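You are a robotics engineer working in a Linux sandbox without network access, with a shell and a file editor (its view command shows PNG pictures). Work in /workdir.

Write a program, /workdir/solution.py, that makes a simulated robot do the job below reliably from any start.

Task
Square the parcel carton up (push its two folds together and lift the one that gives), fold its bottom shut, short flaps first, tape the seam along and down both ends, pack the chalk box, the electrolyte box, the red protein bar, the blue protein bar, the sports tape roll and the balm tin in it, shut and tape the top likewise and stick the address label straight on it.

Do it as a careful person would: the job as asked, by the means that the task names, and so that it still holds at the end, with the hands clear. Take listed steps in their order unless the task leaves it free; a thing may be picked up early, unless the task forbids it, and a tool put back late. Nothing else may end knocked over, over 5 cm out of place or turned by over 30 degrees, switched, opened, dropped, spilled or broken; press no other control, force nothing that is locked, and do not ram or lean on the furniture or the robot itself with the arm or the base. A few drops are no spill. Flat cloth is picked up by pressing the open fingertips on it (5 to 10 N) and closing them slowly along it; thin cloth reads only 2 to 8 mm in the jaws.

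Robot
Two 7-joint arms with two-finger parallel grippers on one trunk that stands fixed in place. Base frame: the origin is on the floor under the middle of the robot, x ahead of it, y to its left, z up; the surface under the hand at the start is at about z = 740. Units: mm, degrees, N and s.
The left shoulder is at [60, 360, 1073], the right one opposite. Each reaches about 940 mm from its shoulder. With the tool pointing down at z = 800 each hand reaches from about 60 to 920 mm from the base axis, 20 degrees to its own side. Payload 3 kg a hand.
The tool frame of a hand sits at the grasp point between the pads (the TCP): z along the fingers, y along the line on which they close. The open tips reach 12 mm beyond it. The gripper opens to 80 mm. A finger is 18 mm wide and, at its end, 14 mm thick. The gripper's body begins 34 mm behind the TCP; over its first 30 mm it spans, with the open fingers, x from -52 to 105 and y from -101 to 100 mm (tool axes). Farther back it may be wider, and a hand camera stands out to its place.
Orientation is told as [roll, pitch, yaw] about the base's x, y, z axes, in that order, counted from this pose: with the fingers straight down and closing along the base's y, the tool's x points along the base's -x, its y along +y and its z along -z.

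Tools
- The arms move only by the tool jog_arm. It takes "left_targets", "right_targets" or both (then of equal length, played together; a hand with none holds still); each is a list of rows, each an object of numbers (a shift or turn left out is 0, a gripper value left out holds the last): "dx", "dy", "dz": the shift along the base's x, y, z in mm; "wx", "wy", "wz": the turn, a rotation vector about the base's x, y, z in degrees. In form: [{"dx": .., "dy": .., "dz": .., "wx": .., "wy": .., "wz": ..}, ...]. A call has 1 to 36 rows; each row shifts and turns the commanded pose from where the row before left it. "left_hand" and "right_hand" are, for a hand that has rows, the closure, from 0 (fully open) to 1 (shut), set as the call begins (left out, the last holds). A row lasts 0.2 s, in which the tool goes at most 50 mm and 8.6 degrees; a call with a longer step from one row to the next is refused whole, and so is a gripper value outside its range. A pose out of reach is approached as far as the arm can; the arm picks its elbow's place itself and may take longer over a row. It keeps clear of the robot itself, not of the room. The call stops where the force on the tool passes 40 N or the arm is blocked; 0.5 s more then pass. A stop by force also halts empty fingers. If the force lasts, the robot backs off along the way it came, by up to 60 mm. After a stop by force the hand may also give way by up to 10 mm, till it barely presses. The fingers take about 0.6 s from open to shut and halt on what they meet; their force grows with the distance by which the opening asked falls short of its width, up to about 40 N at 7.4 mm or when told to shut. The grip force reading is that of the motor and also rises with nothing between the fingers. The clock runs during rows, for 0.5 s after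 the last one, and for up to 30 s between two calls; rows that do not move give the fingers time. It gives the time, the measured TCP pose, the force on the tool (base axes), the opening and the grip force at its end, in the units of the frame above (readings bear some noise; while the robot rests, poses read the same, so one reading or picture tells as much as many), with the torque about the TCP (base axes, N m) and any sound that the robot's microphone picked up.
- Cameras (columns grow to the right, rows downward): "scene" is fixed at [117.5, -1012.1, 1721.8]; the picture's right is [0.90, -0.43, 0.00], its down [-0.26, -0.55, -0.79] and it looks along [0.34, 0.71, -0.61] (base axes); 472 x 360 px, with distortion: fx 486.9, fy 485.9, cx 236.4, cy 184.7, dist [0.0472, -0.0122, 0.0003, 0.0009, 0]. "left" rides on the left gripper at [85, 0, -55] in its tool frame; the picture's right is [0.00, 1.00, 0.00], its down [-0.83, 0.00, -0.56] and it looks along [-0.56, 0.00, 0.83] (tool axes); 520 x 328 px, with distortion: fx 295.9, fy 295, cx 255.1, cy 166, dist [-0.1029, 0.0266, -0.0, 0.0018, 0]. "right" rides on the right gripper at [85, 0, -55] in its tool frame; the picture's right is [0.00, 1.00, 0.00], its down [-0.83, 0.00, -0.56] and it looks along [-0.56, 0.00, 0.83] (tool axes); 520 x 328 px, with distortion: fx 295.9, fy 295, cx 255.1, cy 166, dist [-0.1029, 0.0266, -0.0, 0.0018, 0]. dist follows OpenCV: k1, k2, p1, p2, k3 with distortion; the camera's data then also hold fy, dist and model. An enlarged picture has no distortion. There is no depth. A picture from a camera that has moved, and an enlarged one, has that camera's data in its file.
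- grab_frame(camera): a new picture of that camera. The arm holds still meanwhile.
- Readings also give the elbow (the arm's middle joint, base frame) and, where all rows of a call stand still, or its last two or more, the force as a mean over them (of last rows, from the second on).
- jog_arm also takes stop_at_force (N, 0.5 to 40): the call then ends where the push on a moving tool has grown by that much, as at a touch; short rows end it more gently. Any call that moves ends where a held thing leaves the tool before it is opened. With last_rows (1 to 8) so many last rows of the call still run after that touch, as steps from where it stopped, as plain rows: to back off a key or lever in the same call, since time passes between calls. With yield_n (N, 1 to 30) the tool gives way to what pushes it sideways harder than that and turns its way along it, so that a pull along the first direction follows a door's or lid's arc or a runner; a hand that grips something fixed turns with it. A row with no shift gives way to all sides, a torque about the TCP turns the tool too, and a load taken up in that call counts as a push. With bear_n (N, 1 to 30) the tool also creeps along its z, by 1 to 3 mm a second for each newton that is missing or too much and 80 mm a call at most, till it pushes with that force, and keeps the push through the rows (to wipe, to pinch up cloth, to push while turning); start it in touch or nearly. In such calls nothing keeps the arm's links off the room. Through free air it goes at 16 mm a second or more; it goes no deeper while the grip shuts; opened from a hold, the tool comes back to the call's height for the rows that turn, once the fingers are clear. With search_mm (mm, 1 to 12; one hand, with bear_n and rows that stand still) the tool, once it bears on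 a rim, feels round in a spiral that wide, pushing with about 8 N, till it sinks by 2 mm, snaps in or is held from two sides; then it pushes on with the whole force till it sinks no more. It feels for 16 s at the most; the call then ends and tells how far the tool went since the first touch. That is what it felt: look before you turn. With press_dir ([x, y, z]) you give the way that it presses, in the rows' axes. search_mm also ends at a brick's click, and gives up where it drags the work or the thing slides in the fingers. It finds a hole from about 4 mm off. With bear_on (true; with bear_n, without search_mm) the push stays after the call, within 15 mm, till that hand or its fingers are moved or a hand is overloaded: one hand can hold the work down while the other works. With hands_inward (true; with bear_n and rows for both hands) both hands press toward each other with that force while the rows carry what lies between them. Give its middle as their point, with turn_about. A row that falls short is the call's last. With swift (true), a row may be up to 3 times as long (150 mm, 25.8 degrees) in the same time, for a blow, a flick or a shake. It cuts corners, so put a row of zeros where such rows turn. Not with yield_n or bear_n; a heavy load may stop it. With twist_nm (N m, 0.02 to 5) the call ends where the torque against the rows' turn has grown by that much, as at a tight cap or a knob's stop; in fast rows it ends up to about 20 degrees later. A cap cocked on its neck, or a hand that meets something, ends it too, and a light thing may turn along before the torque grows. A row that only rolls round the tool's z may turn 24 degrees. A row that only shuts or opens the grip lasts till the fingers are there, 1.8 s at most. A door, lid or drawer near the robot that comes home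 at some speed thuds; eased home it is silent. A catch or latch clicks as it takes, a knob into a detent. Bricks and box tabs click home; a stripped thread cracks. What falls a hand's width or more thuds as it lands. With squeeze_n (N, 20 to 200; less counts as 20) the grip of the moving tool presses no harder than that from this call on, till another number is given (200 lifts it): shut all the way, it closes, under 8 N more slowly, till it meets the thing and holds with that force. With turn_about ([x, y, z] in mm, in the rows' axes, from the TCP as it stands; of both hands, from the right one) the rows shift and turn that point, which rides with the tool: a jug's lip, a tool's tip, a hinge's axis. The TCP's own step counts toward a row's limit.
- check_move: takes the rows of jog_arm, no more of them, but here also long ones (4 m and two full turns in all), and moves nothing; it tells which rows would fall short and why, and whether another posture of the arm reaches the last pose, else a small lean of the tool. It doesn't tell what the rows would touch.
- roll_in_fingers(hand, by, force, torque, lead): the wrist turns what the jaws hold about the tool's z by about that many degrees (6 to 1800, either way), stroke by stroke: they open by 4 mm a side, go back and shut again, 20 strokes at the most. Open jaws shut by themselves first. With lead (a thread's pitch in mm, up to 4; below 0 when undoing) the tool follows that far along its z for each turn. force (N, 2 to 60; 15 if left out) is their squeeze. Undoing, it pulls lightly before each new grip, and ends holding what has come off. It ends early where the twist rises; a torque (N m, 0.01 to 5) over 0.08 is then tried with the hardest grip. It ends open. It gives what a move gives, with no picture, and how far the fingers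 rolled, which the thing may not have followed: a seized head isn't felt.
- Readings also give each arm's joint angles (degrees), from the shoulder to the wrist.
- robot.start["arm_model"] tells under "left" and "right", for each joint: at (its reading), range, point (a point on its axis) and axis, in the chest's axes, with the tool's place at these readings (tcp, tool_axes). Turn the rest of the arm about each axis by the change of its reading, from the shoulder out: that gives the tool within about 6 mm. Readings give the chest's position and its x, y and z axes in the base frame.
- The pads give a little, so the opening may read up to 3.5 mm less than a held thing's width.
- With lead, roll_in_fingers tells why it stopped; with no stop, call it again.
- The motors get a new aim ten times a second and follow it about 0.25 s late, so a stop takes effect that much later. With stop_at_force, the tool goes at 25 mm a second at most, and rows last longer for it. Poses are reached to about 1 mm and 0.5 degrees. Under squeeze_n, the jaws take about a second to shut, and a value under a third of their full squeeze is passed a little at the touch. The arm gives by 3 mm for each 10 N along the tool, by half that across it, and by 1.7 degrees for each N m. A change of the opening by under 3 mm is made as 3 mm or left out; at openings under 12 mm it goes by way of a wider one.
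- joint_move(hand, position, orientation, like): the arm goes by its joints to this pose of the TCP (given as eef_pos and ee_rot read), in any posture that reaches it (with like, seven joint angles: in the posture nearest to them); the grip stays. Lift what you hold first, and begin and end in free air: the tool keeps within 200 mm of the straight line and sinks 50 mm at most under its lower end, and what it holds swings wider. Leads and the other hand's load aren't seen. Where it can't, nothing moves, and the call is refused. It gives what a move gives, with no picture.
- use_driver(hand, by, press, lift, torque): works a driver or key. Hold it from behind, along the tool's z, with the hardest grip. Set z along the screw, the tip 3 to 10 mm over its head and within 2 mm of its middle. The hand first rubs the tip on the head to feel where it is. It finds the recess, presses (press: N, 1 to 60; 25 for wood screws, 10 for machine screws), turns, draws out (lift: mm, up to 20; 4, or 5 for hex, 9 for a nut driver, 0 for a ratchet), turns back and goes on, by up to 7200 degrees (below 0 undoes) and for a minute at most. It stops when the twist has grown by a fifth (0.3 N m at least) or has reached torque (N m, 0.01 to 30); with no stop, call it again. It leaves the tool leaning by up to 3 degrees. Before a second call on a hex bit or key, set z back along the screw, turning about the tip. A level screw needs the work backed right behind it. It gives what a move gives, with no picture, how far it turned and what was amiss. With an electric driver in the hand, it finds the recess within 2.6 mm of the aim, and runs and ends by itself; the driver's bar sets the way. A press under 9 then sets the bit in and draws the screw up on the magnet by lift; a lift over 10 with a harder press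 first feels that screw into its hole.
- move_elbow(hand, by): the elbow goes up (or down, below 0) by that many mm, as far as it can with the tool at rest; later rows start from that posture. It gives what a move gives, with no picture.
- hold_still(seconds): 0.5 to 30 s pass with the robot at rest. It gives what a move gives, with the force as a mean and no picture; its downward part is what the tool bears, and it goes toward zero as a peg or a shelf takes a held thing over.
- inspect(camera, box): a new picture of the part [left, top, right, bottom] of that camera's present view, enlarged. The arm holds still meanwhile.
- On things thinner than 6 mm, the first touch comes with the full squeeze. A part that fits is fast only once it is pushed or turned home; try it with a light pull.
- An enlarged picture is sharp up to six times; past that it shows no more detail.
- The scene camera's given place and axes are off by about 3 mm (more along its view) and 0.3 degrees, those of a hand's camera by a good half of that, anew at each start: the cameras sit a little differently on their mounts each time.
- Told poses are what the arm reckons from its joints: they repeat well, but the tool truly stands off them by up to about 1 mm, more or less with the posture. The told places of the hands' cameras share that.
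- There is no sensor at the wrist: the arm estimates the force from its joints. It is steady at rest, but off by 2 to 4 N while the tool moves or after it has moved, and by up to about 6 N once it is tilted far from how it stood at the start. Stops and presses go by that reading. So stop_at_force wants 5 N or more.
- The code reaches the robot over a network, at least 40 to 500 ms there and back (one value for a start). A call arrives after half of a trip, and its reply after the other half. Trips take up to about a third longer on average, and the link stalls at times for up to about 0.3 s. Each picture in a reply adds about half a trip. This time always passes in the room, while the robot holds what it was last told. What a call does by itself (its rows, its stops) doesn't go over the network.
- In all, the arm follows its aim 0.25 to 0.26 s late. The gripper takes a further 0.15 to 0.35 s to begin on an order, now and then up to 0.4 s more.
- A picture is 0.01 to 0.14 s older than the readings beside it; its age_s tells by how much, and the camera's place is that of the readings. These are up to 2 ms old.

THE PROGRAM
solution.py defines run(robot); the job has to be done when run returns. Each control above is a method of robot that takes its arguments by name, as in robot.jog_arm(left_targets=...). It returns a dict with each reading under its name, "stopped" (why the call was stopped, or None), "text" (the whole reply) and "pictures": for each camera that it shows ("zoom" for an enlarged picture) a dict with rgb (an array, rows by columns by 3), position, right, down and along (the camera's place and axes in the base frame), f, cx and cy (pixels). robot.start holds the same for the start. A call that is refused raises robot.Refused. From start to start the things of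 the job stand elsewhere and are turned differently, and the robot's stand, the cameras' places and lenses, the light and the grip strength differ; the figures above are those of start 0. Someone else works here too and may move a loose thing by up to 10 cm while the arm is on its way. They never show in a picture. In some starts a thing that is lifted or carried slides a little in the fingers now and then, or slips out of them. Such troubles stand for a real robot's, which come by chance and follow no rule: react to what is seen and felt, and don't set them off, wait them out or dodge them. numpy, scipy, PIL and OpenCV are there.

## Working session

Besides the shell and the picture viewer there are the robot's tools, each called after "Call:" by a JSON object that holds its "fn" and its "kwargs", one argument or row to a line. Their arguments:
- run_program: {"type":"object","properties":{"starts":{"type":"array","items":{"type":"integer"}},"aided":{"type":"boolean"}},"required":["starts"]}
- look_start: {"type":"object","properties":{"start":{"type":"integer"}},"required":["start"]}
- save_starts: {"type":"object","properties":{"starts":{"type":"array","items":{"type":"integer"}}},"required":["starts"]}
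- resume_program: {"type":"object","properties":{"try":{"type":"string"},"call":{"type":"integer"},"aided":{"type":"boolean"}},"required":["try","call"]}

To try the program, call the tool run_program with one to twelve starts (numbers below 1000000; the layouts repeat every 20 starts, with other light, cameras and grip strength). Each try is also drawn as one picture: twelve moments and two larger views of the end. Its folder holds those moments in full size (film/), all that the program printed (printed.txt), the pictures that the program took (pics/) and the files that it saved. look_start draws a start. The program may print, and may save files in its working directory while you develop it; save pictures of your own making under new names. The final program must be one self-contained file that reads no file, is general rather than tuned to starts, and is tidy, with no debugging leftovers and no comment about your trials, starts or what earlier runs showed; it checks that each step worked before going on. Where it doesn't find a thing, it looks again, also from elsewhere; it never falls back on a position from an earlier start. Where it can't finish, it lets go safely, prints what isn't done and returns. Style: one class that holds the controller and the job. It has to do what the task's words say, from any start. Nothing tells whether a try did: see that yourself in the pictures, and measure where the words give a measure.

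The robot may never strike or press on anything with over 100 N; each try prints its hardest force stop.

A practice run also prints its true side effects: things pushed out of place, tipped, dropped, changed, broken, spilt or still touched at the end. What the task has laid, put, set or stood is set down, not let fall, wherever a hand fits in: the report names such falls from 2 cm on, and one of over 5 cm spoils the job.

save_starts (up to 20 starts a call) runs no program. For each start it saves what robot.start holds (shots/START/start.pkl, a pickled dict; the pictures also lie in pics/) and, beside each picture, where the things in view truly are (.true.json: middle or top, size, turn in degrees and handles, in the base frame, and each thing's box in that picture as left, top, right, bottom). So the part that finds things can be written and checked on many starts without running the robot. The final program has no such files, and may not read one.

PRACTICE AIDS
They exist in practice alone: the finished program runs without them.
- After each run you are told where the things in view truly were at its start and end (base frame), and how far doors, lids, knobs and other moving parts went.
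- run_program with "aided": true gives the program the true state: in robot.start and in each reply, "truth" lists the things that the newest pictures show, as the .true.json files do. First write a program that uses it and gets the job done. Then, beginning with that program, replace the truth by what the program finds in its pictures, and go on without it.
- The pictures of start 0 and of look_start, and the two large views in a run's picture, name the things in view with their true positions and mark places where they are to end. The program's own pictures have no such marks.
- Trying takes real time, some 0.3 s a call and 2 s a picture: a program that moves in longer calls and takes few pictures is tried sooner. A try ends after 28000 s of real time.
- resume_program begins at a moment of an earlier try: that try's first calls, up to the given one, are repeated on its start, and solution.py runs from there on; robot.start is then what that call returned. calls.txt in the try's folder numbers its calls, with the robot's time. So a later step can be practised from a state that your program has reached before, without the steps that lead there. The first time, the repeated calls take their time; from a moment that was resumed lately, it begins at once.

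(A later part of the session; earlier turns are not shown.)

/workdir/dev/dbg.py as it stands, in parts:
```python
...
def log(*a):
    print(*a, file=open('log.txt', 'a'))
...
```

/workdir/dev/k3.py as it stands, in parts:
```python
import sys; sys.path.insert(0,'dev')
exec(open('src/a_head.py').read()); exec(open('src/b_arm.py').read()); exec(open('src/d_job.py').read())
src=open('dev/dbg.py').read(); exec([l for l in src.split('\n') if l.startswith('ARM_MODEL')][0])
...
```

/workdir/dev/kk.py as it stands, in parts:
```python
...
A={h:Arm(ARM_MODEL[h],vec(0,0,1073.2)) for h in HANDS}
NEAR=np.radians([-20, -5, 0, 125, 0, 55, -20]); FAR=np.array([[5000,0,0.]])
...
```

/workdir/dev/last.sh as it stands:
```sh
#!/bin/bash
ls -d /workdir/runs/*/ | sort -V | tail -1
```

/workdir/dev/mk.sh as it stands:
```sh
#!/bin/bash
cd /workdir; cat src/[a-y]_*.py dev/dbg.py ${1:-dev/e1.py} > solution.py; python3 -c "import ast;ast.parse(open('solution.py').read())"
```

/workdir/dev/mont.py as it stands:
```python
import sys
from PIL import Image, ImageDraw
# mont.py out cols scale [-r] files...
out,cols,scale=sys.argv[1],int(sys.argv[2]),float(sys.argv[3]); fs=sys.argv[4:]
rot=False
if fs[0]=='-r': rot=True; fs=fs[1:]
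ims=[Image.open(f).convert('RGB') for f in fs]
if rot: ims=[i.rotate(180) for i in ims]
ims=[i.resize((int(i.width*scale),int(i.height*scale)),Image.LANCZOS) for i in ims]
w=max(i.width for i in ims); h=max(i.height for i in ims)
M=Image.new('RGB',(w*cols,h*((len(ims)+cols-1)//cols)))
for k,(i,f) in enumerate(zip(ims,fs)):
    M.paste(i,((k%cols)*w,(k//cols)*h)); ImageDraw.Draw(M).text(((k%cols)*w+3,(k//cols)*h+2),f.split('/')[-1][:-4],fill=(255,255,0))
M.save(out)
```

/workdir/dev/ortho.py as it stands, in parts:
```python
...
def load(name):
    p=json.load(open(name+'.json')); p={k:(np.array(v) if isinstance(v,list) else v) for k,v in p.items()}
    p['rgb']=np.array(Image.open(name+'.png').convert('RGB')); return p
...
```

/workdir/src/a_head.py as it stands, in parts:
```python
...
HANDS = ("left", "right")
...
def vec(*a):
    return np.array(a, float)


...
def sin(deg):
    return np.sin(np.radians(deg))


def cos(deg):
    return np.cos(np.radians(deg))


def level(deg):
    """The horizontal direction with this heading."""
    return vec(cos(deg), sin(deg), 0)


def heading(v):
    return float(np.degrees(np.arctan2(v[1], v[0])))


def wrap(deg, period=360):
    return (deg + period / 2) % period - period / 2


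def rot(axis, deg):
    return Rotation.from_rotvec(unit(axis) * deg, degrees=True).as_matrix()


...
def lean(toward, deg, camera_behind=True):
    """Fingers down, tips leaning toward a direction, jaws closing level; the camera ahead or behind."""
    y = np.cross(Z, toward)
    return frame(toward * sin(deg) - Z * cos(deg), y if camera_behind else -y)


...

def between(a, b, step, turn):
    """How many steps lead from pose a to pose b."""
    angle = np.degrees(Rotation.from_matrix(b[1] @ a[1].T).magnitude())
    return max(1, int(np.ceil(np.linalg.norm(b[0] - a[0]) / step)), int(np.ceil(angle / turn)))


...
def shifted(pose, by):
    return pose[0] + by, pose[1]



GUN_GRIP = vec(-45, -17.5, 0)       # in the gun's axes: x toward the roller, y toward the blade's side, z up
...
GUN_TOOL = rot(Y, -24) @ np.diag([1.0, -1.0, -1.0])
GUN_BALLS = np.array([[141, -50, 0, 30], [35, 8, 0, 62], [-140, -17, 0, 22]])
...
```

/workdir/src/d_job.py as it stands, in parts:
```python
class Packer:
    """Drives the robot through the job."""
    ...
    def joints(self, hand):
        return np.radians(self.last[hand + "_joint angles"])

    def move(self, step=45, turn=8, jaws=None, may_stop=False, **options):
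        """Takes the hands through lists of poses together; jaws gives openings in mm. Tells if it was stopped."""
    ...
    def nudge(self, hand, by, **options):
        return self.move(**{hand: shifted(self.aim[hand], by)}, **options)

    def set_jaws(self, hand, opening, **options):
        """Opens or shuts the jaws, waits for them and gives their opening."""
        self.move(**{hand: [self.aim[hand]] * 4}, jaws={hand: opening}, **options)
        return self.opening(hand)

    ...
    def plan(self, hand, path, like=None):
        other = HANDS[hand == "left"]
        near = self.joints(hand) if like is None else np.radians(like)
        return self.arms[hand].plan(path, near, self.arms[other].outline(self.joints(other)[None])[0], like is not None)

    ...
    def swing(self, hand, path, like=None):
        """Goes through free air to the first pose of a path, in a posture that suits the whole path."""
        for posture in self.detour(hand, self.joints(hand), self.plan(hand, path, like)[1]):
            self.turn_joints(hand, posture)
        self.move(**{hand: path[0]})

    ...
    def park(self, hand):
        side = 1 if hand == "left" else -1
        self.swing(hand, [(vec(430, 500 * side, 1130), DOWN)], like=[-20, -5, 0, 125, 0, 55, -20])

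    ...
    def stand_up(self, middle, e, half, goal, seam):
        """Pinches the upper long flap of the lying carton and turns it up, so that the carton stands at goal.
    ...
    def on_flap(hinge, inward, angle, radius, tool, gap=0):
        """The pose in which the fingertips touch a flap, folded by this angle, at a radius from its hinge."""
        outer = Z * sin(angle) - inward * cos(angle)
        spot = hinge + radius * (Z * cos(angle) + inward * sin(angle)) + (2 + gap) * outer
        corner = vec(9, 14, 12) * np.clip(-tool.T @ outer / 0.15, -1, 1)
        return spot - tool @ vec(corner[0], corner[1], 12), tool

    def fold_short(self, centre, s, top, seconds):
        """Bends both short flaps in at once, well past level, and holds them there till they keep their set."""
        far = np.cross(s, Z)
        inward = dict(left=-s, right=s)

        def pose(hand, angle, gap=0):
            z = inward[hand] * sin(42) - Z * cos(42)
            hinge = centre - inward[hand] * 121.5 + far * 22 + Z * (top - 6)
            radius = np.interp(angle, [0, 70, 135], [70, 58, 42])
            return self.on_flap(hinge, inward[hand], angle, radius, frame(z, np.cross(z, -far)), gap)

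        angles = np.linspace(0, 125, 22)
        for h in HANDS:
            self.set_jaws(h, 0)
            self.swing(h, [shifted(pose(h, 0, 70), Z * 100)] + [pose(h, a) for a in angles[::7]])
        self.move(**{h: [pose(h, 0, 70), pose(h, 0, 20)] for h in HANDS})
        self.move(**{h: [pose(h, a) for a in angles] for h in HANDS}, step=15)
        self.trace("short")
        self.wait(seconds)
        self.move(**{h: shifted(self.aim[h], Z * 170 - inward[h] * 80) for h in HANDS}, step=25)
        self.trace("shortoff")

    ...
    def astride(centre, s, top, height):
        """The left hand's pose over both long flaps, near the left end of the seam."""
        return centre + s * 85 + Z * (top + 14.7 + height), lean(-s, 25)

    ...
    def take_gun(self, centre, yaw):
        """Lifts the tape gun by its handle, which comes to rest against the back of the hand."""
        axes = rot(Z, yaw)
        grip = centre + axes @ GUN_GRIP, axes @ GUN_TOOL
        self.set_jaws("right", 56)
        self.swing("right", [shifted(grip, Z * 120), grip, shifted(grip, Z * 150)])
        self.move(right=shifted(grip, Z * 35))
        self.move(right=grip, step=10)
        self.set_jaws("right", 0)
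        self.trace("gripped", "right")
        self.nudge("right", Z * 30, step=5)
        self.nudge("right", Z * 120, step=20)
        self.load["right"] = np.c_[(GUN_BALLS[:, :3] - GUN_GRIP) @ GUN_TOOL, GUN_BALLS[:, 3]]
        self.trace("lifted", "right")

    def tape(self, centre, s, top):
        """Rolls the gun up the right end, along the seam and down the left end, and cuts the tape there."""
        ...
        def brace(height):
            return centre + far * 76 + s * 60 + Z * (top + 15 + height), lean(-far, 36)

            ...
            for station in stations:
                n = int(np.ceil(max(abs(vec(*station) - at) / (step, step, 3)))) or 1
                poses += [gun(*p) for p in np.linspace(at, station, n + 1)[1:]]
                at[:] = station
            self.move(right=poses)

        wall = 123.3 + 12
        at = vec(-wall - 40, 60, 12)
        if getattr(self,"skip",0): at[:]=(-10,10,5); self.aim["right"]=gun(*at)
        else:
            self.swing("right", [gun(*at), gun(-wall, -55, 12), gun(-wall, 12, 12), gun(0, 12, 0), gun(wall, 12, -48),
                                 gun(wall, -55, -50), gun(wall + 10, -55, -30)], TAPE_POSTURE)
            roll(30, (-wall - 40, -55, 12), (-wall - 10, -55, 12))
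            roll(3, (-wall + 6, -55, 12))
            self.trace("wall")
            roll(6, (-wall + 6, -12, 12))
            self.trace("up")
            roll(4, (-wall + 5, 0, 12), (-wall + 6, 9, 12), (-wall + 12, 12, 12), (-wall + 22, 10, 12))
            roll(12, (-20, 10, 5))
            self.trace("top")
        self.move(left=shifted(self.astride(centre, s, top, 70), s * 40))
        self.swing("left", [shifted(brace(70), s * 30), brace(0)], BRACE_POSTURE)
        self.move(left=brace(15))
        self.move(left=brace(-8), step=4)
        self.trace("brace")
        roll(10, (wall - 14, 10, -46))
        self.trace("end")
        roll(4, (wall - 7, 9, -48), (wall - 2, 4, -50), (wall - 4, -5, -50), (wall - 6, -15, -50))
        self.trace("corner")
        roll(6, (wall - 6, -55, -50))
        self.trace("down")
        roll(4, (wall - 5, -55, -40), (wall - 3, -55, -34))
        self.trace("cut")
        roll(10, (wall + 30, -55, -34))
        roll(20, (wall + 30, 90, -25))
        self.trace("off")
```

```bash
cd /workdir && python3 - <<'E'
s=open('src/d_job.py').read()
a=s.index('        if getattr(self,"skip",0)'); b=s.index('        self.move(left=shifted(self.astride(centre, s, top, 70), s * 40))')
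blk=s[a:b].split('\n')[2:]
s=s[:a]+'\n'.join(l[4:] if l.startswith('            ') else l for l in blk)+s[b:]
s=s.replace('''        self.trace("off")''','''        self.trace("off")
        self.move(left=shifted(brace(70), s * 30))
        self.park("left")

    def return_gun(self, grip, posture):
        """Sets the gun down where it was taken."""
        self.swing("right", [shifted(grip, Z * 140), grip], posture)
        self.move(right=shifted(grip, Z * 25), step=25)
        self.move(right=shifted(grip, -Z * 2), step=3, stop_at_force=12, may_stop=True)
        self.trace("laid", "right")
        self.set_jaws("right", 56)
        self.load["right"] = np.zeros((0, 4))
        self.nudge("right", Z * 30, step=10)
        self.nudge("right", Z * 100)
        self.trace("left", "right")

    # ---- turning over ----

    def tip_over(self, centre, s, goal, seam):
        """Clamps the carton by its end walls and lays it on its side, with the open end toward the robot."""
        far, swivel = np.cross(s, Z), wrap(seam - heading(s))

        def clamp(hand, share, gap, lift=0):
            inward = -s if hand == "left" else s
            turn = rot(Z, swivel * share) @ rot(s, 90 * share)
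            middle = centre + (goal - centre) * share + Z * (136.5 * cos(90 * share) + 88.5 * sin(90 * share) + lift)
            spot = -inward * (123.3 + 15 + gap) - far * 45 + Z * 8
            return middle + turn @ spot, turn @ rot(s, -52) @ lean(inward, 50, False)

        ways = {h: [clamp(h, k, -3.5, 15) for k in np.linspace(0, 1, 16)] for h in HANDS}
        for h in HANDS:
            self.set_jaws(h, 44)
            self.swing(h, [clamp(h, 0, 50, 90)] + ways[h][::5])
        self.move(**{h: [clamp(h, 0, 50), clamp(h, 0, 15)] for h in HANDS}, step=25)
        self.move(**{h: clamp(h, 0, -3.5) for h in HANDS}, step=3)
        self.trace("clamped")
        self.move(**ways, step=15, turn=5)
        self.trace("tipped")
        self.move(**{h: clamp(h, 1, -3.5) for h in HANDS}, step=3)
        self.trace("down")
        self.move(**{h: clamp(h, 1, 15) for h in HANDS}, step=4)
        self.move(**{h: clamp(h, 1, 60, 120) for h in HANDS}, step=25)
        self.trace("lies")
''')
s=s.replace('''        self.trace("lifted", "right")
''','''        self.trace("lifted", "right")
        return grip, np.degrees(self.joints("right"))
''')
open('src/d_job.py','w').write(s)
E
cat > dev/e1.py <<'E'
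def run(robot):
    b=Packer(robot); c=vec(515,-12,740); s=level(116); b.centre=c; b.height=190
    axes=rot(Z,2); grip=vec(487,-306,769)+axes@GUN_GRIP, axes@GUN_TOOL
    b.load["right"] = np.c_[(GUN_BALLS[:, :3] - GUN_GRIP) @ GUN_TOOL, GUN_BALLS[:, 3]]
    far=np.cross(s,Z)
    try:
        b.nudge('left',Z*70+s*30); b.park('left')
        b.return_gun(grip,[-8,-10,0,160,-48,2,-129]); log(b.T.get('red tape gun'))
        goal=c+far*40
        b.tip_over(c,s,goal,105)
        b.park('right'); b.park('left'); b.trace('parked')
        b.stand_up(goal+Z*88.5,-level(105),53,c,116)
    except Trouble as t: log('TROUBLE',t); b.trace('x')
E
dev/mk.sh; grep -n "def tape" -A42 src/d_job.py | tail -24
```

```text
371-                at[:] = station
372-            self.move(right=poses)
373-
374-        wall = 123.3 + 12
375-        at = vec(-wall - 40, 60, 12)
376-        self.swing("right", [gun(*at), gun(-wall, -55, 12), gun(-wall, 12, 12), gun(0, 12, 0), gun(wall, 12, -48),
377-                             gun(wall, -55, -50), gun(wall + 10, -55, -30)], TAPE_POSTURE)
378-        roll(30, (-wall - 40, -55, 12), (-wall - 10, -55, 12))
379-        roll(3, (-wall + 6, -55, 12))
380-        self.trace("wall")
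381-        roll(6, (-wall + 6, -12, 12))
382-        self.trace("up")
383-        roll(4, (-wall + 5, 0, 12), (-wall + 6, 9, 12), (-wall + 12, 12, 12), (-wall + 22, 10, 12))
384-        roll(12, (-20, 10, 5))
385-        self.trace("top")
386-        self.move(left=shifted(self.astride(centre, s, top, 70), s * 40))
387-        self.swing("left", [shifted(brace(70), s * 30), brace(0)], BRACE_POSTURE)
388-        self.move(left=brace(15))
389-        self.move(left=brace(-8), step=4)
390-        self.trace("brace")
391-        roll(10, (wall - 14, 10, -46))
392-        self.trace("end")
393-        roll(4, (wall - 7, 9, -48), (wall - 2, 4, -50), (wall - 4, -5, -50), (wall - 6, -15, -50))
394-        self.trace("corner")
```

Call:
{"fn": "resume_program", "kwargs": {
  "try": "066_start24",
  "call": 145,
  "aided": true
}}

```text
start 24: the program ran to its end; ended at 398 s after 22 calls; force stops 0; side effects: none; picture: runs/067_start24/film.png
truly, at the start (base frame, mm): parcel carton middle [488.0, 65.0, 742.0], turned -90.0 degrees; chalk box middle [519.0, 475.0, 757.0], turned 150.0 degrees; parcel carton inside top [443.0, 65.0, 828.0], turned -90.0 degrees; electrolyte box middle [626.0, 402.0, 753.0], turned -99.0 degrees; red protein bar middle [570.0, 239.0, 749.0], turned -102.0 degrees; blue protein bar middle [410.0, 431.0, 749.0], turned -109.0 degrees; sports tape roll middle [677.0, 268.0, 752.0], turned -38.0 degrees; balm tin middle [513.0, 369.0, 751.0], turned -104.0 degrees; address label middle [563.0, -465.0, 815.0], turned -90.0 degrees; parcel carton back top flap middle [582.0, -105.0, 752.0], turned to 0.0 degrees (shut 90.0, open 0.0); parcel carton back wall middle [488.0, -105.0, 752.0], turned to 178.0 degrees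 (shut 90.0, open 0.0); parcel carton front top flap middle [582.0, 65.0, 742.0], turned to 0.0 degrees (shut 90.0, open 0.0); parcel carton left top flap middle [578.0, 100.0, 749.0], turned to 0.0 degrees (shut 90.0, open 0.0); parcel carton left wall middle [488.0, 100.0, 749.0], turned to 2.0 degrees (shut 90.0, open 0.0); parcel carton right wall middle [488.0, -140.0, 745.0], turned to 2.0 degrees (shut 90.0, open 0.0); parcel carton back bottom flap middle [394.0, -105.0, 752.0], turned to 0.0 degrees (shut 90.0, open 0.0)
truly, at the end (base frame, mm): parcel carton middle [435.0, -50.0, 876.0], turned -64.0 degrees; chalk box middle [519.0, 475.0, 757.0], turned 150.0 degrees; parcel carton inside top [513.0, -11.0, 921.0], turned -64.0 degrees; balm tin middle [513.0, 369.0, 751.0], turned -104.0 degrees; address label middle [563.0, -465.0, 815.0], turned -90.0 degrees; parcel carton right wall middle [567.0, -121.0, 876.0], turned to 89.9 degrees (shut 90.0, open 0.0); parcel carton left wall middle [459.0, 98.0, 876.0], turned to 89.9 degrees (shut 90.0, open 0.0); parcel carton left bottom flap middle [478.0, 59.0, 923.0], turned to 90.0 degrees (shut 90.0, open 0.0); parcel carton right bottom flap middle [548.0, -82.0, 923.0], turned to 90.0 degrees (shut 90.0, open 0.0); parcel carton right top flap middle [567.0, -121.0, 787.0], turned to 0.0 degrees (shut 90.0, open 0.0); parcel carton front bottom flap middle [474.0, -31.0, 927.0], turned to 90.2 degrees (shut 90.0, open 0.0); parcel carton back bottom flap middle [552.0, 8.0, 927.0], turned to 90.2 degrees (shut 90.0, open 0.0); red tape gun middle [488.0, -307.0, 769.0], turned 2.0 degrees; parcel carton back wall middle [590.0, 27.0, 876.0], turned to 90.1 degrees (shut 90.0, open 0.0); parcel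 carton front top flap middle [435.0, -50.0, 783.0], turned to 0.3 degrees (shut 90.0, open 0.0); label feeder middle [589.0, -465.0, 777.0], turned -90.0 degrees
truly, parts that move: parcel carton back top flap turns from 90 (shut) to 0 (open) degrees: 0 at the start, 0 to 0 on the way, 0 at the end; parcel carton back wall turns from 90 (shut) to 0 (open) degrees: 178 at the start, 90.1 to 178 on the way, 90.1 at the end; parcel carton front top flap turns from 90 (shut) to 0 (open) degrees: 0 at the start, 0 to 1.1 on the way, 0.3 at the end; parcel carton left top flap turns from 90 (shut) to 0 (open) degrees: 0 at the start, 0 to 0 on the way, 0 at the end; parcel carton left wall turns from 90 (shut) to 0 (open) degrees: 2 at the start, 2 to 89.9 on the way, 89.9 at the end; parcel carton right wall turns from 90 (shut) to 0 (open) degrees: 2 at the start, 2 to 89.9 on the way, 89.9 at the end; parcel carton back bottom flap turns from 90 (shut) to 0 (open) degrees: 0 at the start, 0 to 90.3 on the way, 90.2 at the end; parcel carton left bottom flap turns from 90 (shut) to 0 (open) degrees: 90 at the start, 90 to 90 on the way, 90 at the end
```

```bash
cd $(/workdir/dev/last.sh) && cat log.txt | cut -c1-260
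```

```text
laid t372 [435, -50, 876] -64.0 90 fbf=90 kbf=90 lbf=90 lw=90 rbf=90 rw=90 L [-1,-1,1] o66.0 m35 R [1,-1,5] o22.0 m13
left t379 [435, -50, 876] -64.0 90 fbf=90 kbf=90 lbf=90 lw=90 rbf=90 rw=90 L [-2,0,0] o66.0 m35 R [0,0,-1] o56.1 m11
{'name': 'red tape gun', 'centre': [488.0, -307.0, 769.0], 'size': [307.0, 125.0, 58.0], 'yaw': 2.0, 'tilt': 0, 'foot_top_z': [740.0, 798.0], 'handles': [[395.0, -328.0, 769.0]]}
TROUBLE left hand out of reach, approached as far as the arm can: row 1 (row 1: joint 5 at its end (1 is at the shoulder); short by 9.0 mm and 0.0 degrees)
x t398 [435, -50, 876] -64.0 90 fbf=90 kbf=90 lbf=90 lw=90 rbf=90 rw=90 L [1,-5,0] o44.0 m0 R [1,-4,0] o44.0 m39
```

```bash
cd /workdir
cat > dev/k7.py <<'E'
exec(open('dev/kk.py').read())
def way(hand,centre,sig,seam,lam,p0,cam):
    s=level(sig); far=np.cross(s,Z); swivel=seam-sig; goal=centre+far*40
    def clamp(share,gap,lift=0):
        inward = -s if hand == "left" else s
        turn = rot(Z, swivel * share) @ rot(s, 90 * share)
        middle = centre + (goal - centre) * share + Z * (136.5 * cos(90 * share) + 88.5 * sin(90 * share) + lift)
        spot = -inward * (123.3 + 15 + gap) - far * 45 + Z * 8
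        return middle + turn @ spot, turn @ rot(s, p0) @ lean(inward, lam, cam)
    return [clamp(0,50,90)]+[clamp(k,0,15) for k in np.linspace(0,1,4)]+[clamp(1,50,90)]
for hand in HANDS:
  for lam in (40,50,65):
    for p0 in (-65,-52,-35):
      for cam in (False,True):
        r=[A[hand].plan(way(hand,vec(x,y,740),115,105,lam,p0,cam),NEAR,FAR) for x,y in ((515,-12),(450,20),(590,20),(450,-100),(590,-100))]
        print(hand,lam,p0,cam,[int(k[0]) for k in r],np.degrees(r[0][1]))
E
python3 dev/k7.py
```

```text
left 40 -65 False [-41, -36, -63, -12, -25] [-21. -79.  99. 164. 164.  22.  28.]
left 40 -65 True [-43, -38, -63, -17, -27] [ -20.  -84.  103.  164.  164.   24. -143.]
left 40 -52 False [-9, -15, -35, 11, 3] [-22. -66.  89. 165. 154.  25.  33.]
left 40 -52 True [-11, -15, -23, 10, 2] [ -22.  -64.   88.  164.  156.   24. -150.]
left 40 -35 False [6, -1, 4, 10, 13] [-16. -41.  68. 163. 140.  20.  29.]
left 40 -35 True [9, 0, 9, 15, 16] [ -18.  -45.   71.  164.  137.   23. -145.]
left 50 -65 False [-94, -79, -84, -16, -54] [-20. -83. 101. 169. 164.  37.  26.]
left 50 -65 True [-105, -79, -116, -60, -54] [  34.  -23.    2.  171. -164.   42.  105.]
left 50 -52 False [-98, -86, -44, -10, -50] [-15. -42.  66. 168. 164.  32. -12.]
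left 50 -52 True [-75, -93, -40, -11, -37] [ -21.  -60.   82.  169.  164.   36. -166.]
left 50 -35 False [-4, -45, 8, -16, 2] [-14. -40.  60. 167. 147.  31.  16.]
left 50 -35 True [0, -42, -11, 4, 4] [ -17.  -44.   65.  168.  145.   34. -158.]
left 65 -65 False [-14, -113, 8, -145, -48] [-101.   37.  115.  171.  162.   43.  -91.]
left 65 -65 True [-61, -115, -37, -145, -78] [ 65. -27. -44. 172. 162.  47. 103.]
left 65 -52 False [-9, -110, 10, -138, -32] [-12. -33.  51. 174. 160.  53. -20.]
left 65 -52 True [-37, -126, -91, -81, -59] [ -18.  -39.   60.  174.  161.   56. -193.]
left 65 -35 False [4, -43, 13, -90, 1] [ 25. -23.   4. 169. 147.  40. -17.]
left 65 -35 True [0, -52, 7, -72, 1] [ -15.  -35.   51.  172.  147.   53. -175.]
right 40 -65 False [30, 20, 35, 18, 42] [-18.   4.  21. 143. 100.  60. -38.]
right 40 -65 True [14, 8, 6, 11, 5] [ -84.   77.   77.  150.  -33.    3. -136.]
right 40 -52 False [32, 22, 30, 19, 34] [  4.   2.   1. 141.  89.  54. -20.]
right 40 -52 True [24, 13, 32, 12, 33] [ -83.   64.   83.  149.  -13.    9. -136.]
right 40 -35 False [29, 25, -7, 22, -2] [ 59.   4. -53. 137.  74.  55.   4.]
right 40 -35 True [27, 18, 5, 17, -3] [ -81.   48.   88.  144.    6.   22. -133.]
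right 50 -65 False [34, 23, 37, 23, 43] [ -8.   8.   7. 138.  90.  70. -35.]
right 50 -65 True [0, 2, 3, 15, 11] [ -85.   82.   80.  146.  -16.   17. -151.]
right 50 -52 False [36, 25, 31, 24, 34] [ 10.   7.  -9. 137.  83.  67. -19.]
right 50 -52 True [29, 18, 34, 18, 35] [ -81.   58.   85.  143.   22.   23. -165.]
right 50 -35 False [29, 28, 8, 26, 15] [ 60.  14. -61. 132.  77.  74.   0.]
right 50 -35 True [32, 19, 20, 23, 27] [ -79.   54.   85.  139.    9.   32. -139.]
right 65 -65 False [43, 31, 41, 32, 46] [-11.  16.   7. 129.  78.  83. -33.]
right 65 -65 True [17, 7, 17, 22, 23] [ -81.   75.   81.  136.   10.   38. -172.]
right 65 -52 False [36, 32, 32, 33, 35] [-11.  15.   8. 128.  73.  81. -18.]
right 65 -52 True [25, 22, 29, 27, 31] [ -75.   51.   77.  133.   35.   48. -177.]
right 65 -35 False [27, 33, 14, 35, 19] [ 34.  19. -39. 125.  75.  91.  -2.]
right 65 -35 True [33, 28, 35, 29, 34] [ -76.   61.   80.  131.   13.   47. -144.]
```

```bash
cd /workdir && python3 - <<'E'
s=open('dev/k7.py').read()
s=s[:s.index('for hand in HANDS')]+'''
for seam in (92,110):
  for lam in (35,45,55):
    for p0 in (-28,-18,-8):
      for cam in (False,):
        r=[A['left'].plan(way('left',vec(x,y,740),115,seam,lam,p0,cam),NEAR,FAR) for x,y in ((515,-12),(450,20),(590,20),(450,-100),(590,-100))]
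        print(seam,lam,p0,cam,[int(k[0]) for k in r],np.degrees(r[0][1]))
'''
open('dev/k7.py','w').write(s)
E
python3 dev/k7.py
```

```text
92 35 -28 False [1, 3, 13, -1, 9] [-12. -34.  63. 161. 122.  14.  45.]
92 35 -18 False [10, 4, 7, 18, -15] [-10. -35.  57. 164. 104.  22.  65.]
92 35 -8 False [10, 7, -15, 2, -63] [-14. -36.  54. 164.  93.  34.  75.]
92 45 -28 False [5, -5, 7, 6, 11] [-13. -37.  59. 165. 134.  26.  32.]
92 45 -18 False [8, 3, 8, 2, 2] [ 43. -20.  -5. 158. 136.   8.  12.]
92 45 -8 False [10, 6, -3, -3, -24] [ 79. -26. -42. 157. 123.  -1.  22.]
92 55 -28 False [4, -15, 15, -27, 7] [-11. -36.  52. 168. 140.  38.  20.]
92 55 -18 False [11, -1, 9, 0, 0] [ 43. -23. -10. 163. 136.  20.   6.]
92 55 -8 False [8, 2, 0, 0, -30] [ 65. -26. -34. 161. 125.  15.  17.]
110 35 -28 False [7, 3, 16, 7, 11] [-12. -34.  63. 161. 122.  14.  45.]
110 35 -18 False [10, 4, 10, 3, -5] [-10. -35.  57. 164. 104.  22.  65.]
110 35 -8 False [10, 7, 4, 2, -2] [-14. -36.  54. 164.  93.  34.  75.]
110 45 -28 False [8, -5, 7, 6, 12] [-13. -37.  59. 165. 134.  26.  32.]
110 45 -18 False [8, 3, 11, 9, 6] [ 16. -23.  24. 162. 126.  16.  30.]
110 45 -8 False [10, 6, 4, 4, 0] [ 79. -26. -42. 157. 123.  -1.  22.]
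110 55 -28 False [4, -15, 16, -27, 7] [-11. -36.  52. 168. 140.  38.  20.]
110 55 -18 False [11, -1, 10, 0, 6] [ 43. -23. -10. 163. 136.  20.   6.]
110 55 -8 False [8, 2, 4, 8, 0] [ 38. -23.  -6. 164. 120.  24.  29.]
```

```bash
cd /workdir && python3 - <<'E'
s=open('src/d_job.py').read()
a=s.index('        def clamp(hand, share'); b=s.index('        self.move(**{h: [clamp(h, 0, 50), clamp')
s=s[:a]+'''        def clamp(hand, share, gap, lift=0):
            """The right hand's open fingers turn the carton; a corner of the left hand's shut ones is the pivot."""
            along, turn = rot(Z, swivel * share) @ s, rot(Z, swivel * share) @ rot(s, 90 * share)
            middle = centre + (goal - centre) * share + Z * (136.5 * cos(90 * share) + 88.5 * sin(90 * share) + lift)
            axle = middle + turn @ (Z * 5 - far * 40)
            if hand == "left":
                return touching(axle + along * (123.3 + gap), along, lean(level(-92), 50, False))
            return axle - along * (123.3 + 15 + gap), turn @ rot(s, -52) @ lean(s, 56, False)

        ways = {h: [clamp(h, k, -3.5, 15) for k in np.linspace(0, 1, 16)] for h in HANDS}
        for h, opening in zip(HANDS, (0, 56)):
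            self.set_jaws(h, opening)
            self.swing(h, [clamp(h, 0, 50, 90)] + ways[h][::5])
'''+s[b:]
a=s.index('        corner = vec(9, 14, 12)'); b=s.index('    def fold_short')
s=s[:a]+'        return touching(spot, outer, tool)\n\n'+s[b:]
open('src/d_job.py','w').write(s)
s=open('src/a_head.py').read()
s=s.replace('''def between(''','''def touching(spot, outward, tool):
    """The pose in which the foremost corner of the shut fingers lies on a spot of a face."""
    corner = vec(9, 14, 12) * np.clip(-tool.T @ outward / 0.15, -1, 1)
    return spot - tool @ vec(corner[0], corner[1], 12), tool


def between(''')
open('src/a_head.py','w').write(s)
E
cat > dev/k7.py <<'E'
exec(open('dev/kk.py').read())
def way(centre,sig,seam,hd,lam,cam):
    s=level(sig); far=np.cross(s,Z); swivel=seam-sig; goal=centre+far*40
    def clamp(share,gap,lift=0):
        along, turn = rot(Z, swivel * share) @ s, rot(Z, swivel * share) @ rot(s, 90 * share)
        middle = centre + (goal - centre) * share + Z * (136.5 * cos(90 * share) + 88.5 * sin(90 * share) + lift)
        axle = middle + turn @ (Z * 5 - far * 40)
        return touching(axle + along * (123.3 + gap), along, lean(level(hd), lam, cam))
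    return [clamp(0,50,90)]+[clamp(k,0,15) for k in np.linspace(0,1,4)]+[clamp(1,50,90)]
for hd in (-92,-105):
  for lam in (40,50):
      for cam in (False,True):
        r=[A['left'].plan(way(vec(x,y,740),115,105,hd,lam,cam),NEAR,FAR) for x,y in ((515,-12),(450,20),(590,20),(450,-100),(590,-100))]
        print(hd,lam,cam,[int(k[0]) for k in r],np.degrees(r[0][1]))
E
python3 dev/k7.py; grep -n "" runs/067_start24/calls.txt | tail -24 | cut -c1-110
```

```text
-92 40 False [15, 3, 26, 12, 32] [-15. -25.  37. 158.  73.  56.  57.]
-92 40 True [15, 3, 26, 13, 32] [ -13.  -24.   35.  158.   72.   55. -123.]
-92 50 False [14, 2, 26, 11, 32] [ -1. -19.  19. 159.  77.  56.  49.]
-92 50 True [14, 2, 26, 11, 32] [ -15.  -21.   33.  159.   79.   60. -132.]
-105 40 False [20, 9, 31, 17, 37] [-23. -21.  41. 153.  64.  63.  50.]
-105 40 True [20, 8, 31, 17, 37] [ -15.  -19.   34.  154.   62.   61. -129.]
-105 50 False [20, 9, 32, 15, 37] [ -6. -13.  21. 153.  65.  64.  45.]
-105 50 True [20, 9, 32, 15, 37] [ -19.  -15.   33.  153.   67.   67. -137.]
144:144 350.5 s jog_arm
145:145 350.7 s grab_frame
146:146 352.1 s jog_arm
147:147 355.5 s joint_move
148:148 356.6 s jog_arm
149:149 358.8 s joint_move
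150:150 363.0 s joint_move
151:151 365.9 s joint_move
152:152 366.9 s jog_arm
153:153 369.9 s jog_arm
154:154 372.5 s jog_arm
155:155 372.8 s grab_frame
156:156 376.1 s jog_arm
157:157 377.5 s jog_arm
158:158 379.4 s jog_arm
159:159 379.8 s grab_frame
160:160 382.3 s jog_arm
161:161 387.2 s joint_move
162:162 388.2 s jog_arm
163:163 390.2 s jog_arm
164:164 395.2 s joint_move
165:165 396.3 s jog_arm
166:166 397.8 s jog_arm
167:167 398.2 s grab_frame
```

```bash
cd /workdir && python3 - <<'E'
s=open('dev/k7.py').read()
s=s.replace("lean(level(hd), lam, cam))","rot(s,hd)@lean(rot(Z,-9)@-s, lam, cam))")
s=s.replace("for hd in (-92,-105):","for hd in (15,30,45):").replace("for cam in (False,True)","for cam in (False,)").replace("(40,50)","(45,55)")
open('dev/k7.py','w').write(s)
E
python3 dev/k7.py
```

```text
15 45 False [13, 0, 24, 10, 30] [-13. -24.  34. 161.  83.  58.  71.]
15 55 False [10, -24, 22, 15, 29] [ 13. -19.   5. 163.  90.  52.  61.]
30 45 False [16, 5, 29, 12, 33] [ -5. -16.  20. 157.  75.  65.  80.]
30 55 False [13, 1, 26, 9, 31] [  6. -15.   6. 160.  85.  64.  71.]
45 45 False [21, 9, 30, 14, 26] [ -8.  -9.  17. 153.  72.  75.  87.]
45 55 False [17, 5, 29, 10, 32] [ -8.  -9.  16. 157.  82.  76.  80.]
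```

```bash
cd /workdir && python3 - <<'E'
s=open('src/d_job.py').read()
s=s.replace("along, lean(level(-92), 50, False))","along, rot(s, 42) @ lean(rot(Z, -7) @ -s, 48, False))")
open('src/d_job.py','w').write(s)
E
cat > dev/e1.py <<'E'
def run(robot):
    b=Packer(robot); c=vec(513,-11,740); s=level(116); b.centre=c; b.height=190
    far=np.cross(s,Z)
    try:
        goal=c+far*40
        b.tip_over(c,s,goal,110)
        b.park('right'); b.park('left'); b.trace('parked')
        b.stand_up(goal+Z*88.5,-level(110),53,c,116)
    except Trouble as t: log('TROUBLE',t); b.trace('x')
E
dev/mk.sh
```

```text
(no output)
```

Call:
{"fn": "resume_program", "kwargs": {
  "try": "067_start24",
  "call": 159,
  "aided": true
}}

```text
start 24: the program ran to its end; ended at 405 s after 11 calls; force stops 1, the hardest at 51 N; side effects: starter right is still touched; starter left is still touched; picture: runs/068_start24/film.png
truly, at the start (base frame, mm): parcel carton middle [488.0, 65.0, 742.0], turned -90.0 degrees; chalk box middle [519.0, 475.0, 757.0], turned 150.0 degrees; parcel carton inside top [443.0, 65.0, 828.0], turned -90.0 degrees; electrolyte box middle [626.0, 402.0, 753.0], turned -99.0 degrees; red protein bar middle [570.0, 239.0, 749.0], turned -102.0 degrees; blue protein bar middle [410.0, 431.0, 749.0], turned -109.0 degrees; sports tape roll middle [677.0, 268.0, 752.0], turned -38.0 degrees; balm tin middle [513.0, 369.0, 751.0], turned -104.0 degrees; address label middle [563.0, -465.0, 815.0], turned -90.0 degrees; parcel carton back top flap middle [582.0, -105.0, 752.0], turned to 0.0 degrees (shut 90.0, open 0.0); parcel carton back wall middle [488.0, -105.0, 752.0], turned to 178.0 degrees (shut 90.0, open 0.0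); parcel carton front top flap middle [582.0, 65.0, 742.0], turned to 0.0 degrees (shut 90.0, open 0.0); parcel carton left top flap middle [578.0, 100.0, 749.0], turned to 0.0 degrees (shut 90.0, open 0.0); parcel carton left wall middle [488.0, 100.0, 749.0], turned to 2.0 degrees (shut 90.0, open 0.0); parcel carton right wall middle [488.0, -140.0, 745.0], turned to 2.0 degrees (shut 90.0, open 0.0); parcel carton back bottom flap middle [394.0, -105.0, 752.0], turned to 0.0 degrees (shut 90.0, open 0.0)
truly, at the end (base frame, mm): parcel carton middle [459.0, -25.0, 876.0], turned -72.0 degrees; parcel carton inside top [541.0, 1.0, 921.0], turned -72.0 degrees; address label middle [563.0, -465.0, 815.0], turned -90.0 degrees; parcel carton left wall middle [504.0, 118.0, 876.0], turned to 89.9 degrees (shut 90.0, open 0.0); parcel carton right bottom flap middle [566.0, -73.0, 923.0], turned to 90.0 degrees (shut 90.0, open 0.0); parcel carton right wall middle [579.0, -114.0, 876.0], turned to 89.9 degrees (shut 90.0, open 0.0); parcel carton front bottom flap middle [500.0, -12.0, 927.0], turned to 90.2 degrees (shut 90.0, open 0.0); parcel carton back bottom flap middle [583.0, 15.0, 927.0], turned to 90.2 degrees (shut 90.0, open 0.0); parcel carton right top flap middle [579.0, -115.0, 787.0], turned to -0.6 degrees (shut 90.0, open 0.0); parcel carton back wall middle [624.0, 28.0, 876.0], turned to 90.1 degrees (shut 90.0, open 0.0); parcel carton front top flap middle [459.0, -25.0, 783.0], turned to 0.1 degrees (shut 90.0, open 0.0); red tape gun middle [489.0, -306.0, 769.0], turned 2.0 degrees; leaflet middle [857.0, -25.0, 873.0], turned -90.0 degrees; label feeder middle [589.0, -465.0, 777.0], turned -90.0 degrees
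truly, parts that move: parcel carton back top flap turns from 90 (shut) to 0 (open) degrees: 0 at the start, 0 to 0 on the way, 0 at the end; parcel carton back wall turns from 90 (shut) to 0 (open) degrees: 178 at the start, 90.1 to 178 on the way, 90.1 at the end; parcel carton front top flap turns from 90 (shut) to 0 (open) degrees: 0 at the start, -0.4 to 0.3 on the way, 0.1 at the end; parcel carton left top flap turns from 90 (shut) to 0 (open) degrees: 0 at the start, 0 to 0 on the way, 0 at the end; parcel carton left wall turns from 90 (shut) to 0 (open) degrees: 2 at the start, 2 to 89.9 on the way, 89.9 at the end; parcel carton right wall turns from 90 (shut) to 0 (open) degrees: 2 at the start, 2 to 89.9 on the way, 89.9 at the end; parcel carton back bottom flap turns from 90 (shut) to 0 (open) degrees: 0 at the start, 0 to 90.3 on the way, 90.2 at the end; parcel carton front bottom flap turns from 90 (shut) to 0 (open) degrees: 90.2 at the start, 90.2 to 90.2 on the way, 90.2 at the end
```

```bash
cd $(/workdir/dev/last.sh) && cat log.txt | cut -c1-260; python3 /workdir/dev/mont.py /tmp/m.png 3 1 t*.png
```

```text
clamped t398 [434, -50, 876] -64.0 90 fbf=90 kbf=90 kw=90 lw=90 rbf=90 rw=90 L [-4,3,1] o0.0 m26 R [5,-11,-2] o56.1 m41
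TROUBLE stopped in row 27 (right hand): the force on the tool passed its limit at 51 N (the readings are from after the stop); the commanded pose is now the measured one
x t405 [459, -25, 876] -72.0 90 fbf=90 kbf=90 kw=90 lw=90 rbf=90 rtf=-1 rw=90 L [0,-4,0] o0.0 m35 R [2,-4,4] o55.9 m55
```

View /tmp/m.png

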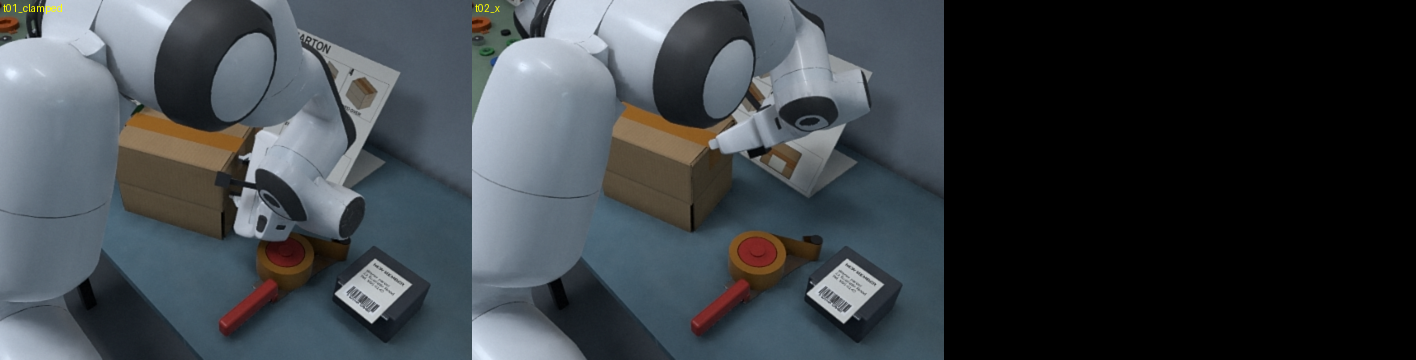

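```bash
cd /workdir/runs/068_start24 && ls film && cat calls.txt | tail -12 && python3 /workdir/dev/mont.py /tmp/m.png 3 0.7 $(ls film/*.png | tail -6)
```

```text
00_350s.png
01_350s.png
02_370s.png
03_370s.png
04_393s.png
05_393s.png
06_398s.png
07_398s.png
08_405s.png
09_405s.png
10_405s.png
11_405s.png
159 379.4 s grab_frame
160 381.8 s jog_arm
161 385.3 s joint_move
162 386.4 s jog_arm
163 388.0 s jog_arm
164 392.5 s joint_move
165 393.5 s jog_arm
166 395.5 s jog_arm
167 397.7 s jog_arm
168 398.1 s grab_frame
169 404.6 s jog_arm
170 405.0 s grab_frame
```

View /tmp/m.png

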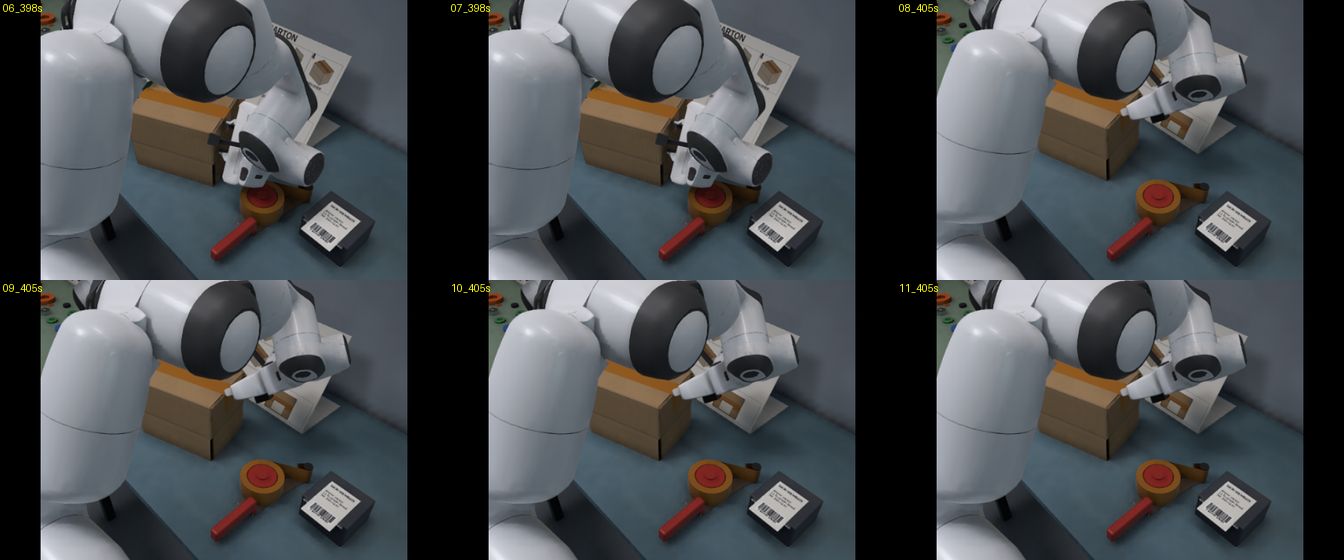

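```bash
cd /workdir && cat > dev/e1.py <<'E'
TORQUE=('right',)
def run(robot):
    b=Packer(robot); centre=c=vec(513,-11,740); s=level(116); b.centre=c; b.height=190
    far=np.cross(s,Z); goal=c+far*40; swivel=-6
    def clamp(hand, share, gap, lift=0):
        along, turn = rot(Z, swivel * share) @ s, rot(Z, swivel * share) @ rot(s, 90 * share)
        middle = centre + (goal - centre) * share + Z * (136.5 * cos(90 * share) + 88.5 * sin(90 * share) + lift)
        axle = middle + turn @ (Z * 5 - far * 40)
        if hand == "left":
            return touching(axle + along * (123.3 + gap), along, rot(s, 42) @ lean(rot(Z, -7) @ -s, 48, False))
        return axle - along * (123.3 + 15 + gap), turn @ rot(s, -52) @ lean(s, 56, False)
    try:
        b.aim={h:clamp(h,0,-3.5) for h in HANDS}
        b.move(**{h:clamp(h,0,-6) for h in HANDS}); b.trace('c6')
        b.move(**{h:clamp(h,0,-6,15) for h in HANDS},step=5); b.trace('lift')
        for k in range(1,7):
            b.move(**{h:[clamp(h,j/6,-6,15) for j in (k-.66,k-.33,k)] for h in HANDS},step=15,turn=5); b.trace('k%d'%k)
    except Trouble as t: log('TROUBLE',t); b.trace('x')
E
dev/mk.sh
```

```text
(no output)
```

Call:
{"fn": "resume_program", "kwargs": {
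  "try": "068_start24",
  "call": 168,
  "aided": true
}}

```text
start 24: the program ran to its end; ended at 413 s after 14 calls; force stops 1, the hardest at 47 N; side effects: starter right is still touched; starter right bottom is still touched; picture: runs/069_start24/film.png
truly, at the start (base frame, mm): parcel carton middle [488.0, 65.0, 742.0], turned -90.0 degrees; chalk box middle [519.0, 475.0, 757.0], turned 150.0 degrees; parcel carton inside top [443.0, 65.0, 828.0], turned -90.0 degrees; electrolyte box middle [626.0, 402.0, 753.0], turned -99.0 degrees; red protein bar middle [570.0, 239.0, 749.0], turned -102.0 degrees; blue protein bar middle [410.0, 431.0, 749.0], turned -109.0 degrees; sports tape roll middle [677.0, 268.0, 752.0], turned -38.0 degrees; balm tin middle [513.0, 369.0, 751.0], turned -104.0 degrees; address label middle [563.0, -465.0, 815.0], turned -90.0 degrees; parcel carton back top flap middle [582.0, -105.0, 752.0], turned to 0.0 degrees (shut 90.0, open 0.0); parcel carton back wall middle [488.0, -105.0, 752.0], turned to 178.0 degrees (shut 90.0, open 0.0); parcel carton front top flap middle [582.0, 65.0, 742.0], turned to 0.0 degrees (shut 90.0, open 0.0); parcel carton left top flap middle [578.0, 100.0, 749.0], turned to 0.0 degrees (shut 90.0, open 0.0); parcel carton left wall middle [488.0, 100.0, 749.0], turned to 2.0 degrees (shut 90.0, open 0.0); parcel carton right wall middle [488.0, -140.0, 745.0], turned to 2.0 degrees (shut 90.0, open 0.0); parcel carton back bottom flap middle [394.0, -105.0, 752.0], turned to 0.0 degrees (shut 90.0, open 0.0)
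truly, at the end (base frame, mm): parcel carton middle [470.0, -23.0, 897.0], turned -75.0 degrees; chalk box middle [519.0, 475.0, 757.0], turned 150.0 degrees; parcel carton inside top [559.0, 0.0, 928.0], turned -75.0 degrees; electrolyte box middle [626.0, 402.0, 753.0], turned -99.0 degrees; red protein bar middle [570.0, 239.0, 749.0], turned -102.0 degrees; blue protein bar middle [410.0, 431.0, 749.0], turned -109.0 degrees; sports tape roll middle [677.0, 268.0, 752.0], turned -38.0 degrees; balm tin middle [513.0, 369.0, 751.0], turned -104.0 degrees; address label middle [563.0, -465.0, 815.0], turned -90.0 degrees; parcel carton right bottom flap middle [580.0, -76.0, 930.0], turned to 89.9 degrees (shut 90.0, open 0.0); parcel carton right wall middle [584.0, -119.0, 884.0], turned to 89.9 degrees (shut 90.0, open 0.0); parcel carton left wall middle [523.0, 117.0, 884.0], turned to 89.9 degrees (shut 90.0, open 0.0); parcel carton front bottom flap middle [519.0, -10.0, 940.0], turned to 90.2 degrees (shut 90.0, open 0.0); parcel carton back bottom flap middle [602.0, 11.0, 928.0], turned to 90.2 degrees (shut 90.0, open 0.0); parcel carton left top flap middle [510.0, 114.0, 795.0], turned to -0.7 degrees (shut 90.0, open 0.0); parcel carton right top flap middle [571.0, -122.0, 795.0], turned to 1.4 degrees (shut 90.0, open 0.0)
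truly, parts that move: parcel carton back top flap turns from 90 (shut) to 0 (open) degrees: 0 at the start, 0 to 0 on the way, 0 at the end; parcel carton back wall turns from 90 (shut) to 0 (open) degrees: 178 at the start, 90.1 to 178 on the way, 90.1 at the end; parcel carton front top flap turns from 90 (shut) to 0 (open) degrees: 0 at the start, 0 to 0.3 on the way, 0.3 at the end; parcel carton left top flap turns from 90 (shut) to 0 (open) degrees: 0 at the start, -0.7 to 0 on the way, -0.7 at the end; parcel carton left wall turns from 90 (shut) to 0 (open) degrees: 2 at the start, 2 to 89.9 on the way, 89.9 at the end; parcel carton right wall turns from 90 (shut) to 0 (open) degrees: 2 at the start, 2 to 89.9 on the way, 89.9 at the end; parcel carton back bottom flap turns from 90 (shut) to 0 (open) degrees: 0 at the start, 0 to 90.2 on the way, 90.2 at the end; parcel carton right top flap turns from 90 (shut) to 0 (open) degrees: 0 at the start, 0 to 1.4 on the way, 1.4 at the end
```

```bash
cd $(/workdir/dev/last.sh) && cat log.txt | cut -c1-260; python3 /workdir/dev/mont.py /tmp/m.png 4 0.8 t*.png
```

```text
c6 t399 [435, -50, 876] -64.0 90 fbf=90 kbf=90 lw=90 rbf=90 rw=90 L [-7,7,1] o0.0 m26 R [7,-15,-2] T[0.26,0.05,0.07] o56.1 m41
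lift t401 [435, -50, 876] -64.0 90 fbf=90 kbf=90 lw=90 rbf=90 rw=90 L [-5,7,0] o0.0 m25 R [7,-15,-4] T[0.71,0.08,-0.07] o56.1 m40
k1 t403 [442, -41, 881] -70.0 90 fbf=90 kbf=90 lw=90 rbf=90 rw=90 L [-5,6,2] o0.0 m26 R [4,-13,-3] T[0.19,0.09,0.05] o56.1 m42
k2 t406 [445, -34, 892] -73.0 92 fbf=90 kbf=90 lw=90 rbf=90 rw=90 L [-3,5,2] o0.0 m27 R [4,-13,-4] T[0.41,-0.26,0.03] o56.1 m47
k3 t408 [452, -29, 904] -75.0 99 fbf=90 kbf=90 lw=90 rbf=90 rw=90 L [-4,4,2] o0.0 m30 R [2,-13,-3] T[0.47,0.12,0.13] o56.1 m53
k4 t410 [467, -23, 893] -76.0 97 fbf=90 kbf=90 lw=90 rbf=90 rw=90 L [-5,4,2] o0.0 m32 R [2,-12,12] T[0.45,-0.56,-0.55] o55.7 m61
TROUBLE stopped in row 4 (right hand): the force on the tool passed its limit at 47 N (the readings are from after the stop); the commanded pose is now the measured one
x t412 [472, -23, 897] -75.0 99 fbf=90 kbf=90 kw=90 ltf=-1 lw=90 rbf=90 rtf=1 rw=90 L [1,-4,1] o0.0 m34 R [0,-5,4] T[0.44,-0.17,-0.4] o55.7 m61
```

```bash
cd /workdir/runs && grep -hE "pinched|turned|stands" 06[01]*/log.txt 05[6-8]*/log.txt | grep -v "^pinched" | sed 's/\[[0-9, -]*\] -\?[0-9.]* [0-9]* .*L \[/ L [/' | head -20
```

```text
left pinched t72  L [2,-2,-2] o3.3 m55 R [-1,0,1] T[-0.06,-0.1,-0.03] o6.4 m35
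turned t79  L [1,0,0] o3.3 m72 R [-1,-1,-1] T[0.06,-0.01,-0.06] o6.4 m35
stands t86  L [-1,-1,-1] o40.5 m79 R [-1,-1,-1] T[0.09,-0.07,0.0] o6.4 m35
left pinched t65  L [-1,2,5] o3 m42 R [-2,1,-1] o6 m35
turned t71  L [0,0,2] o3 m71 R [-1,1,0] o6 m35
stands t76  L [1,0,1] o40 m76 R [0,0,0] o6 m35
left pinched t70  L [-1,-1,-1] o3 m36 R [0,1,1] o6 m35
turned t76  L [-1,-1,-3] o3 m32 R [0,0,1] o6 m35
stands t81  L [0,0,-1] o40 m35 R [1,0,1] o6 m35
```

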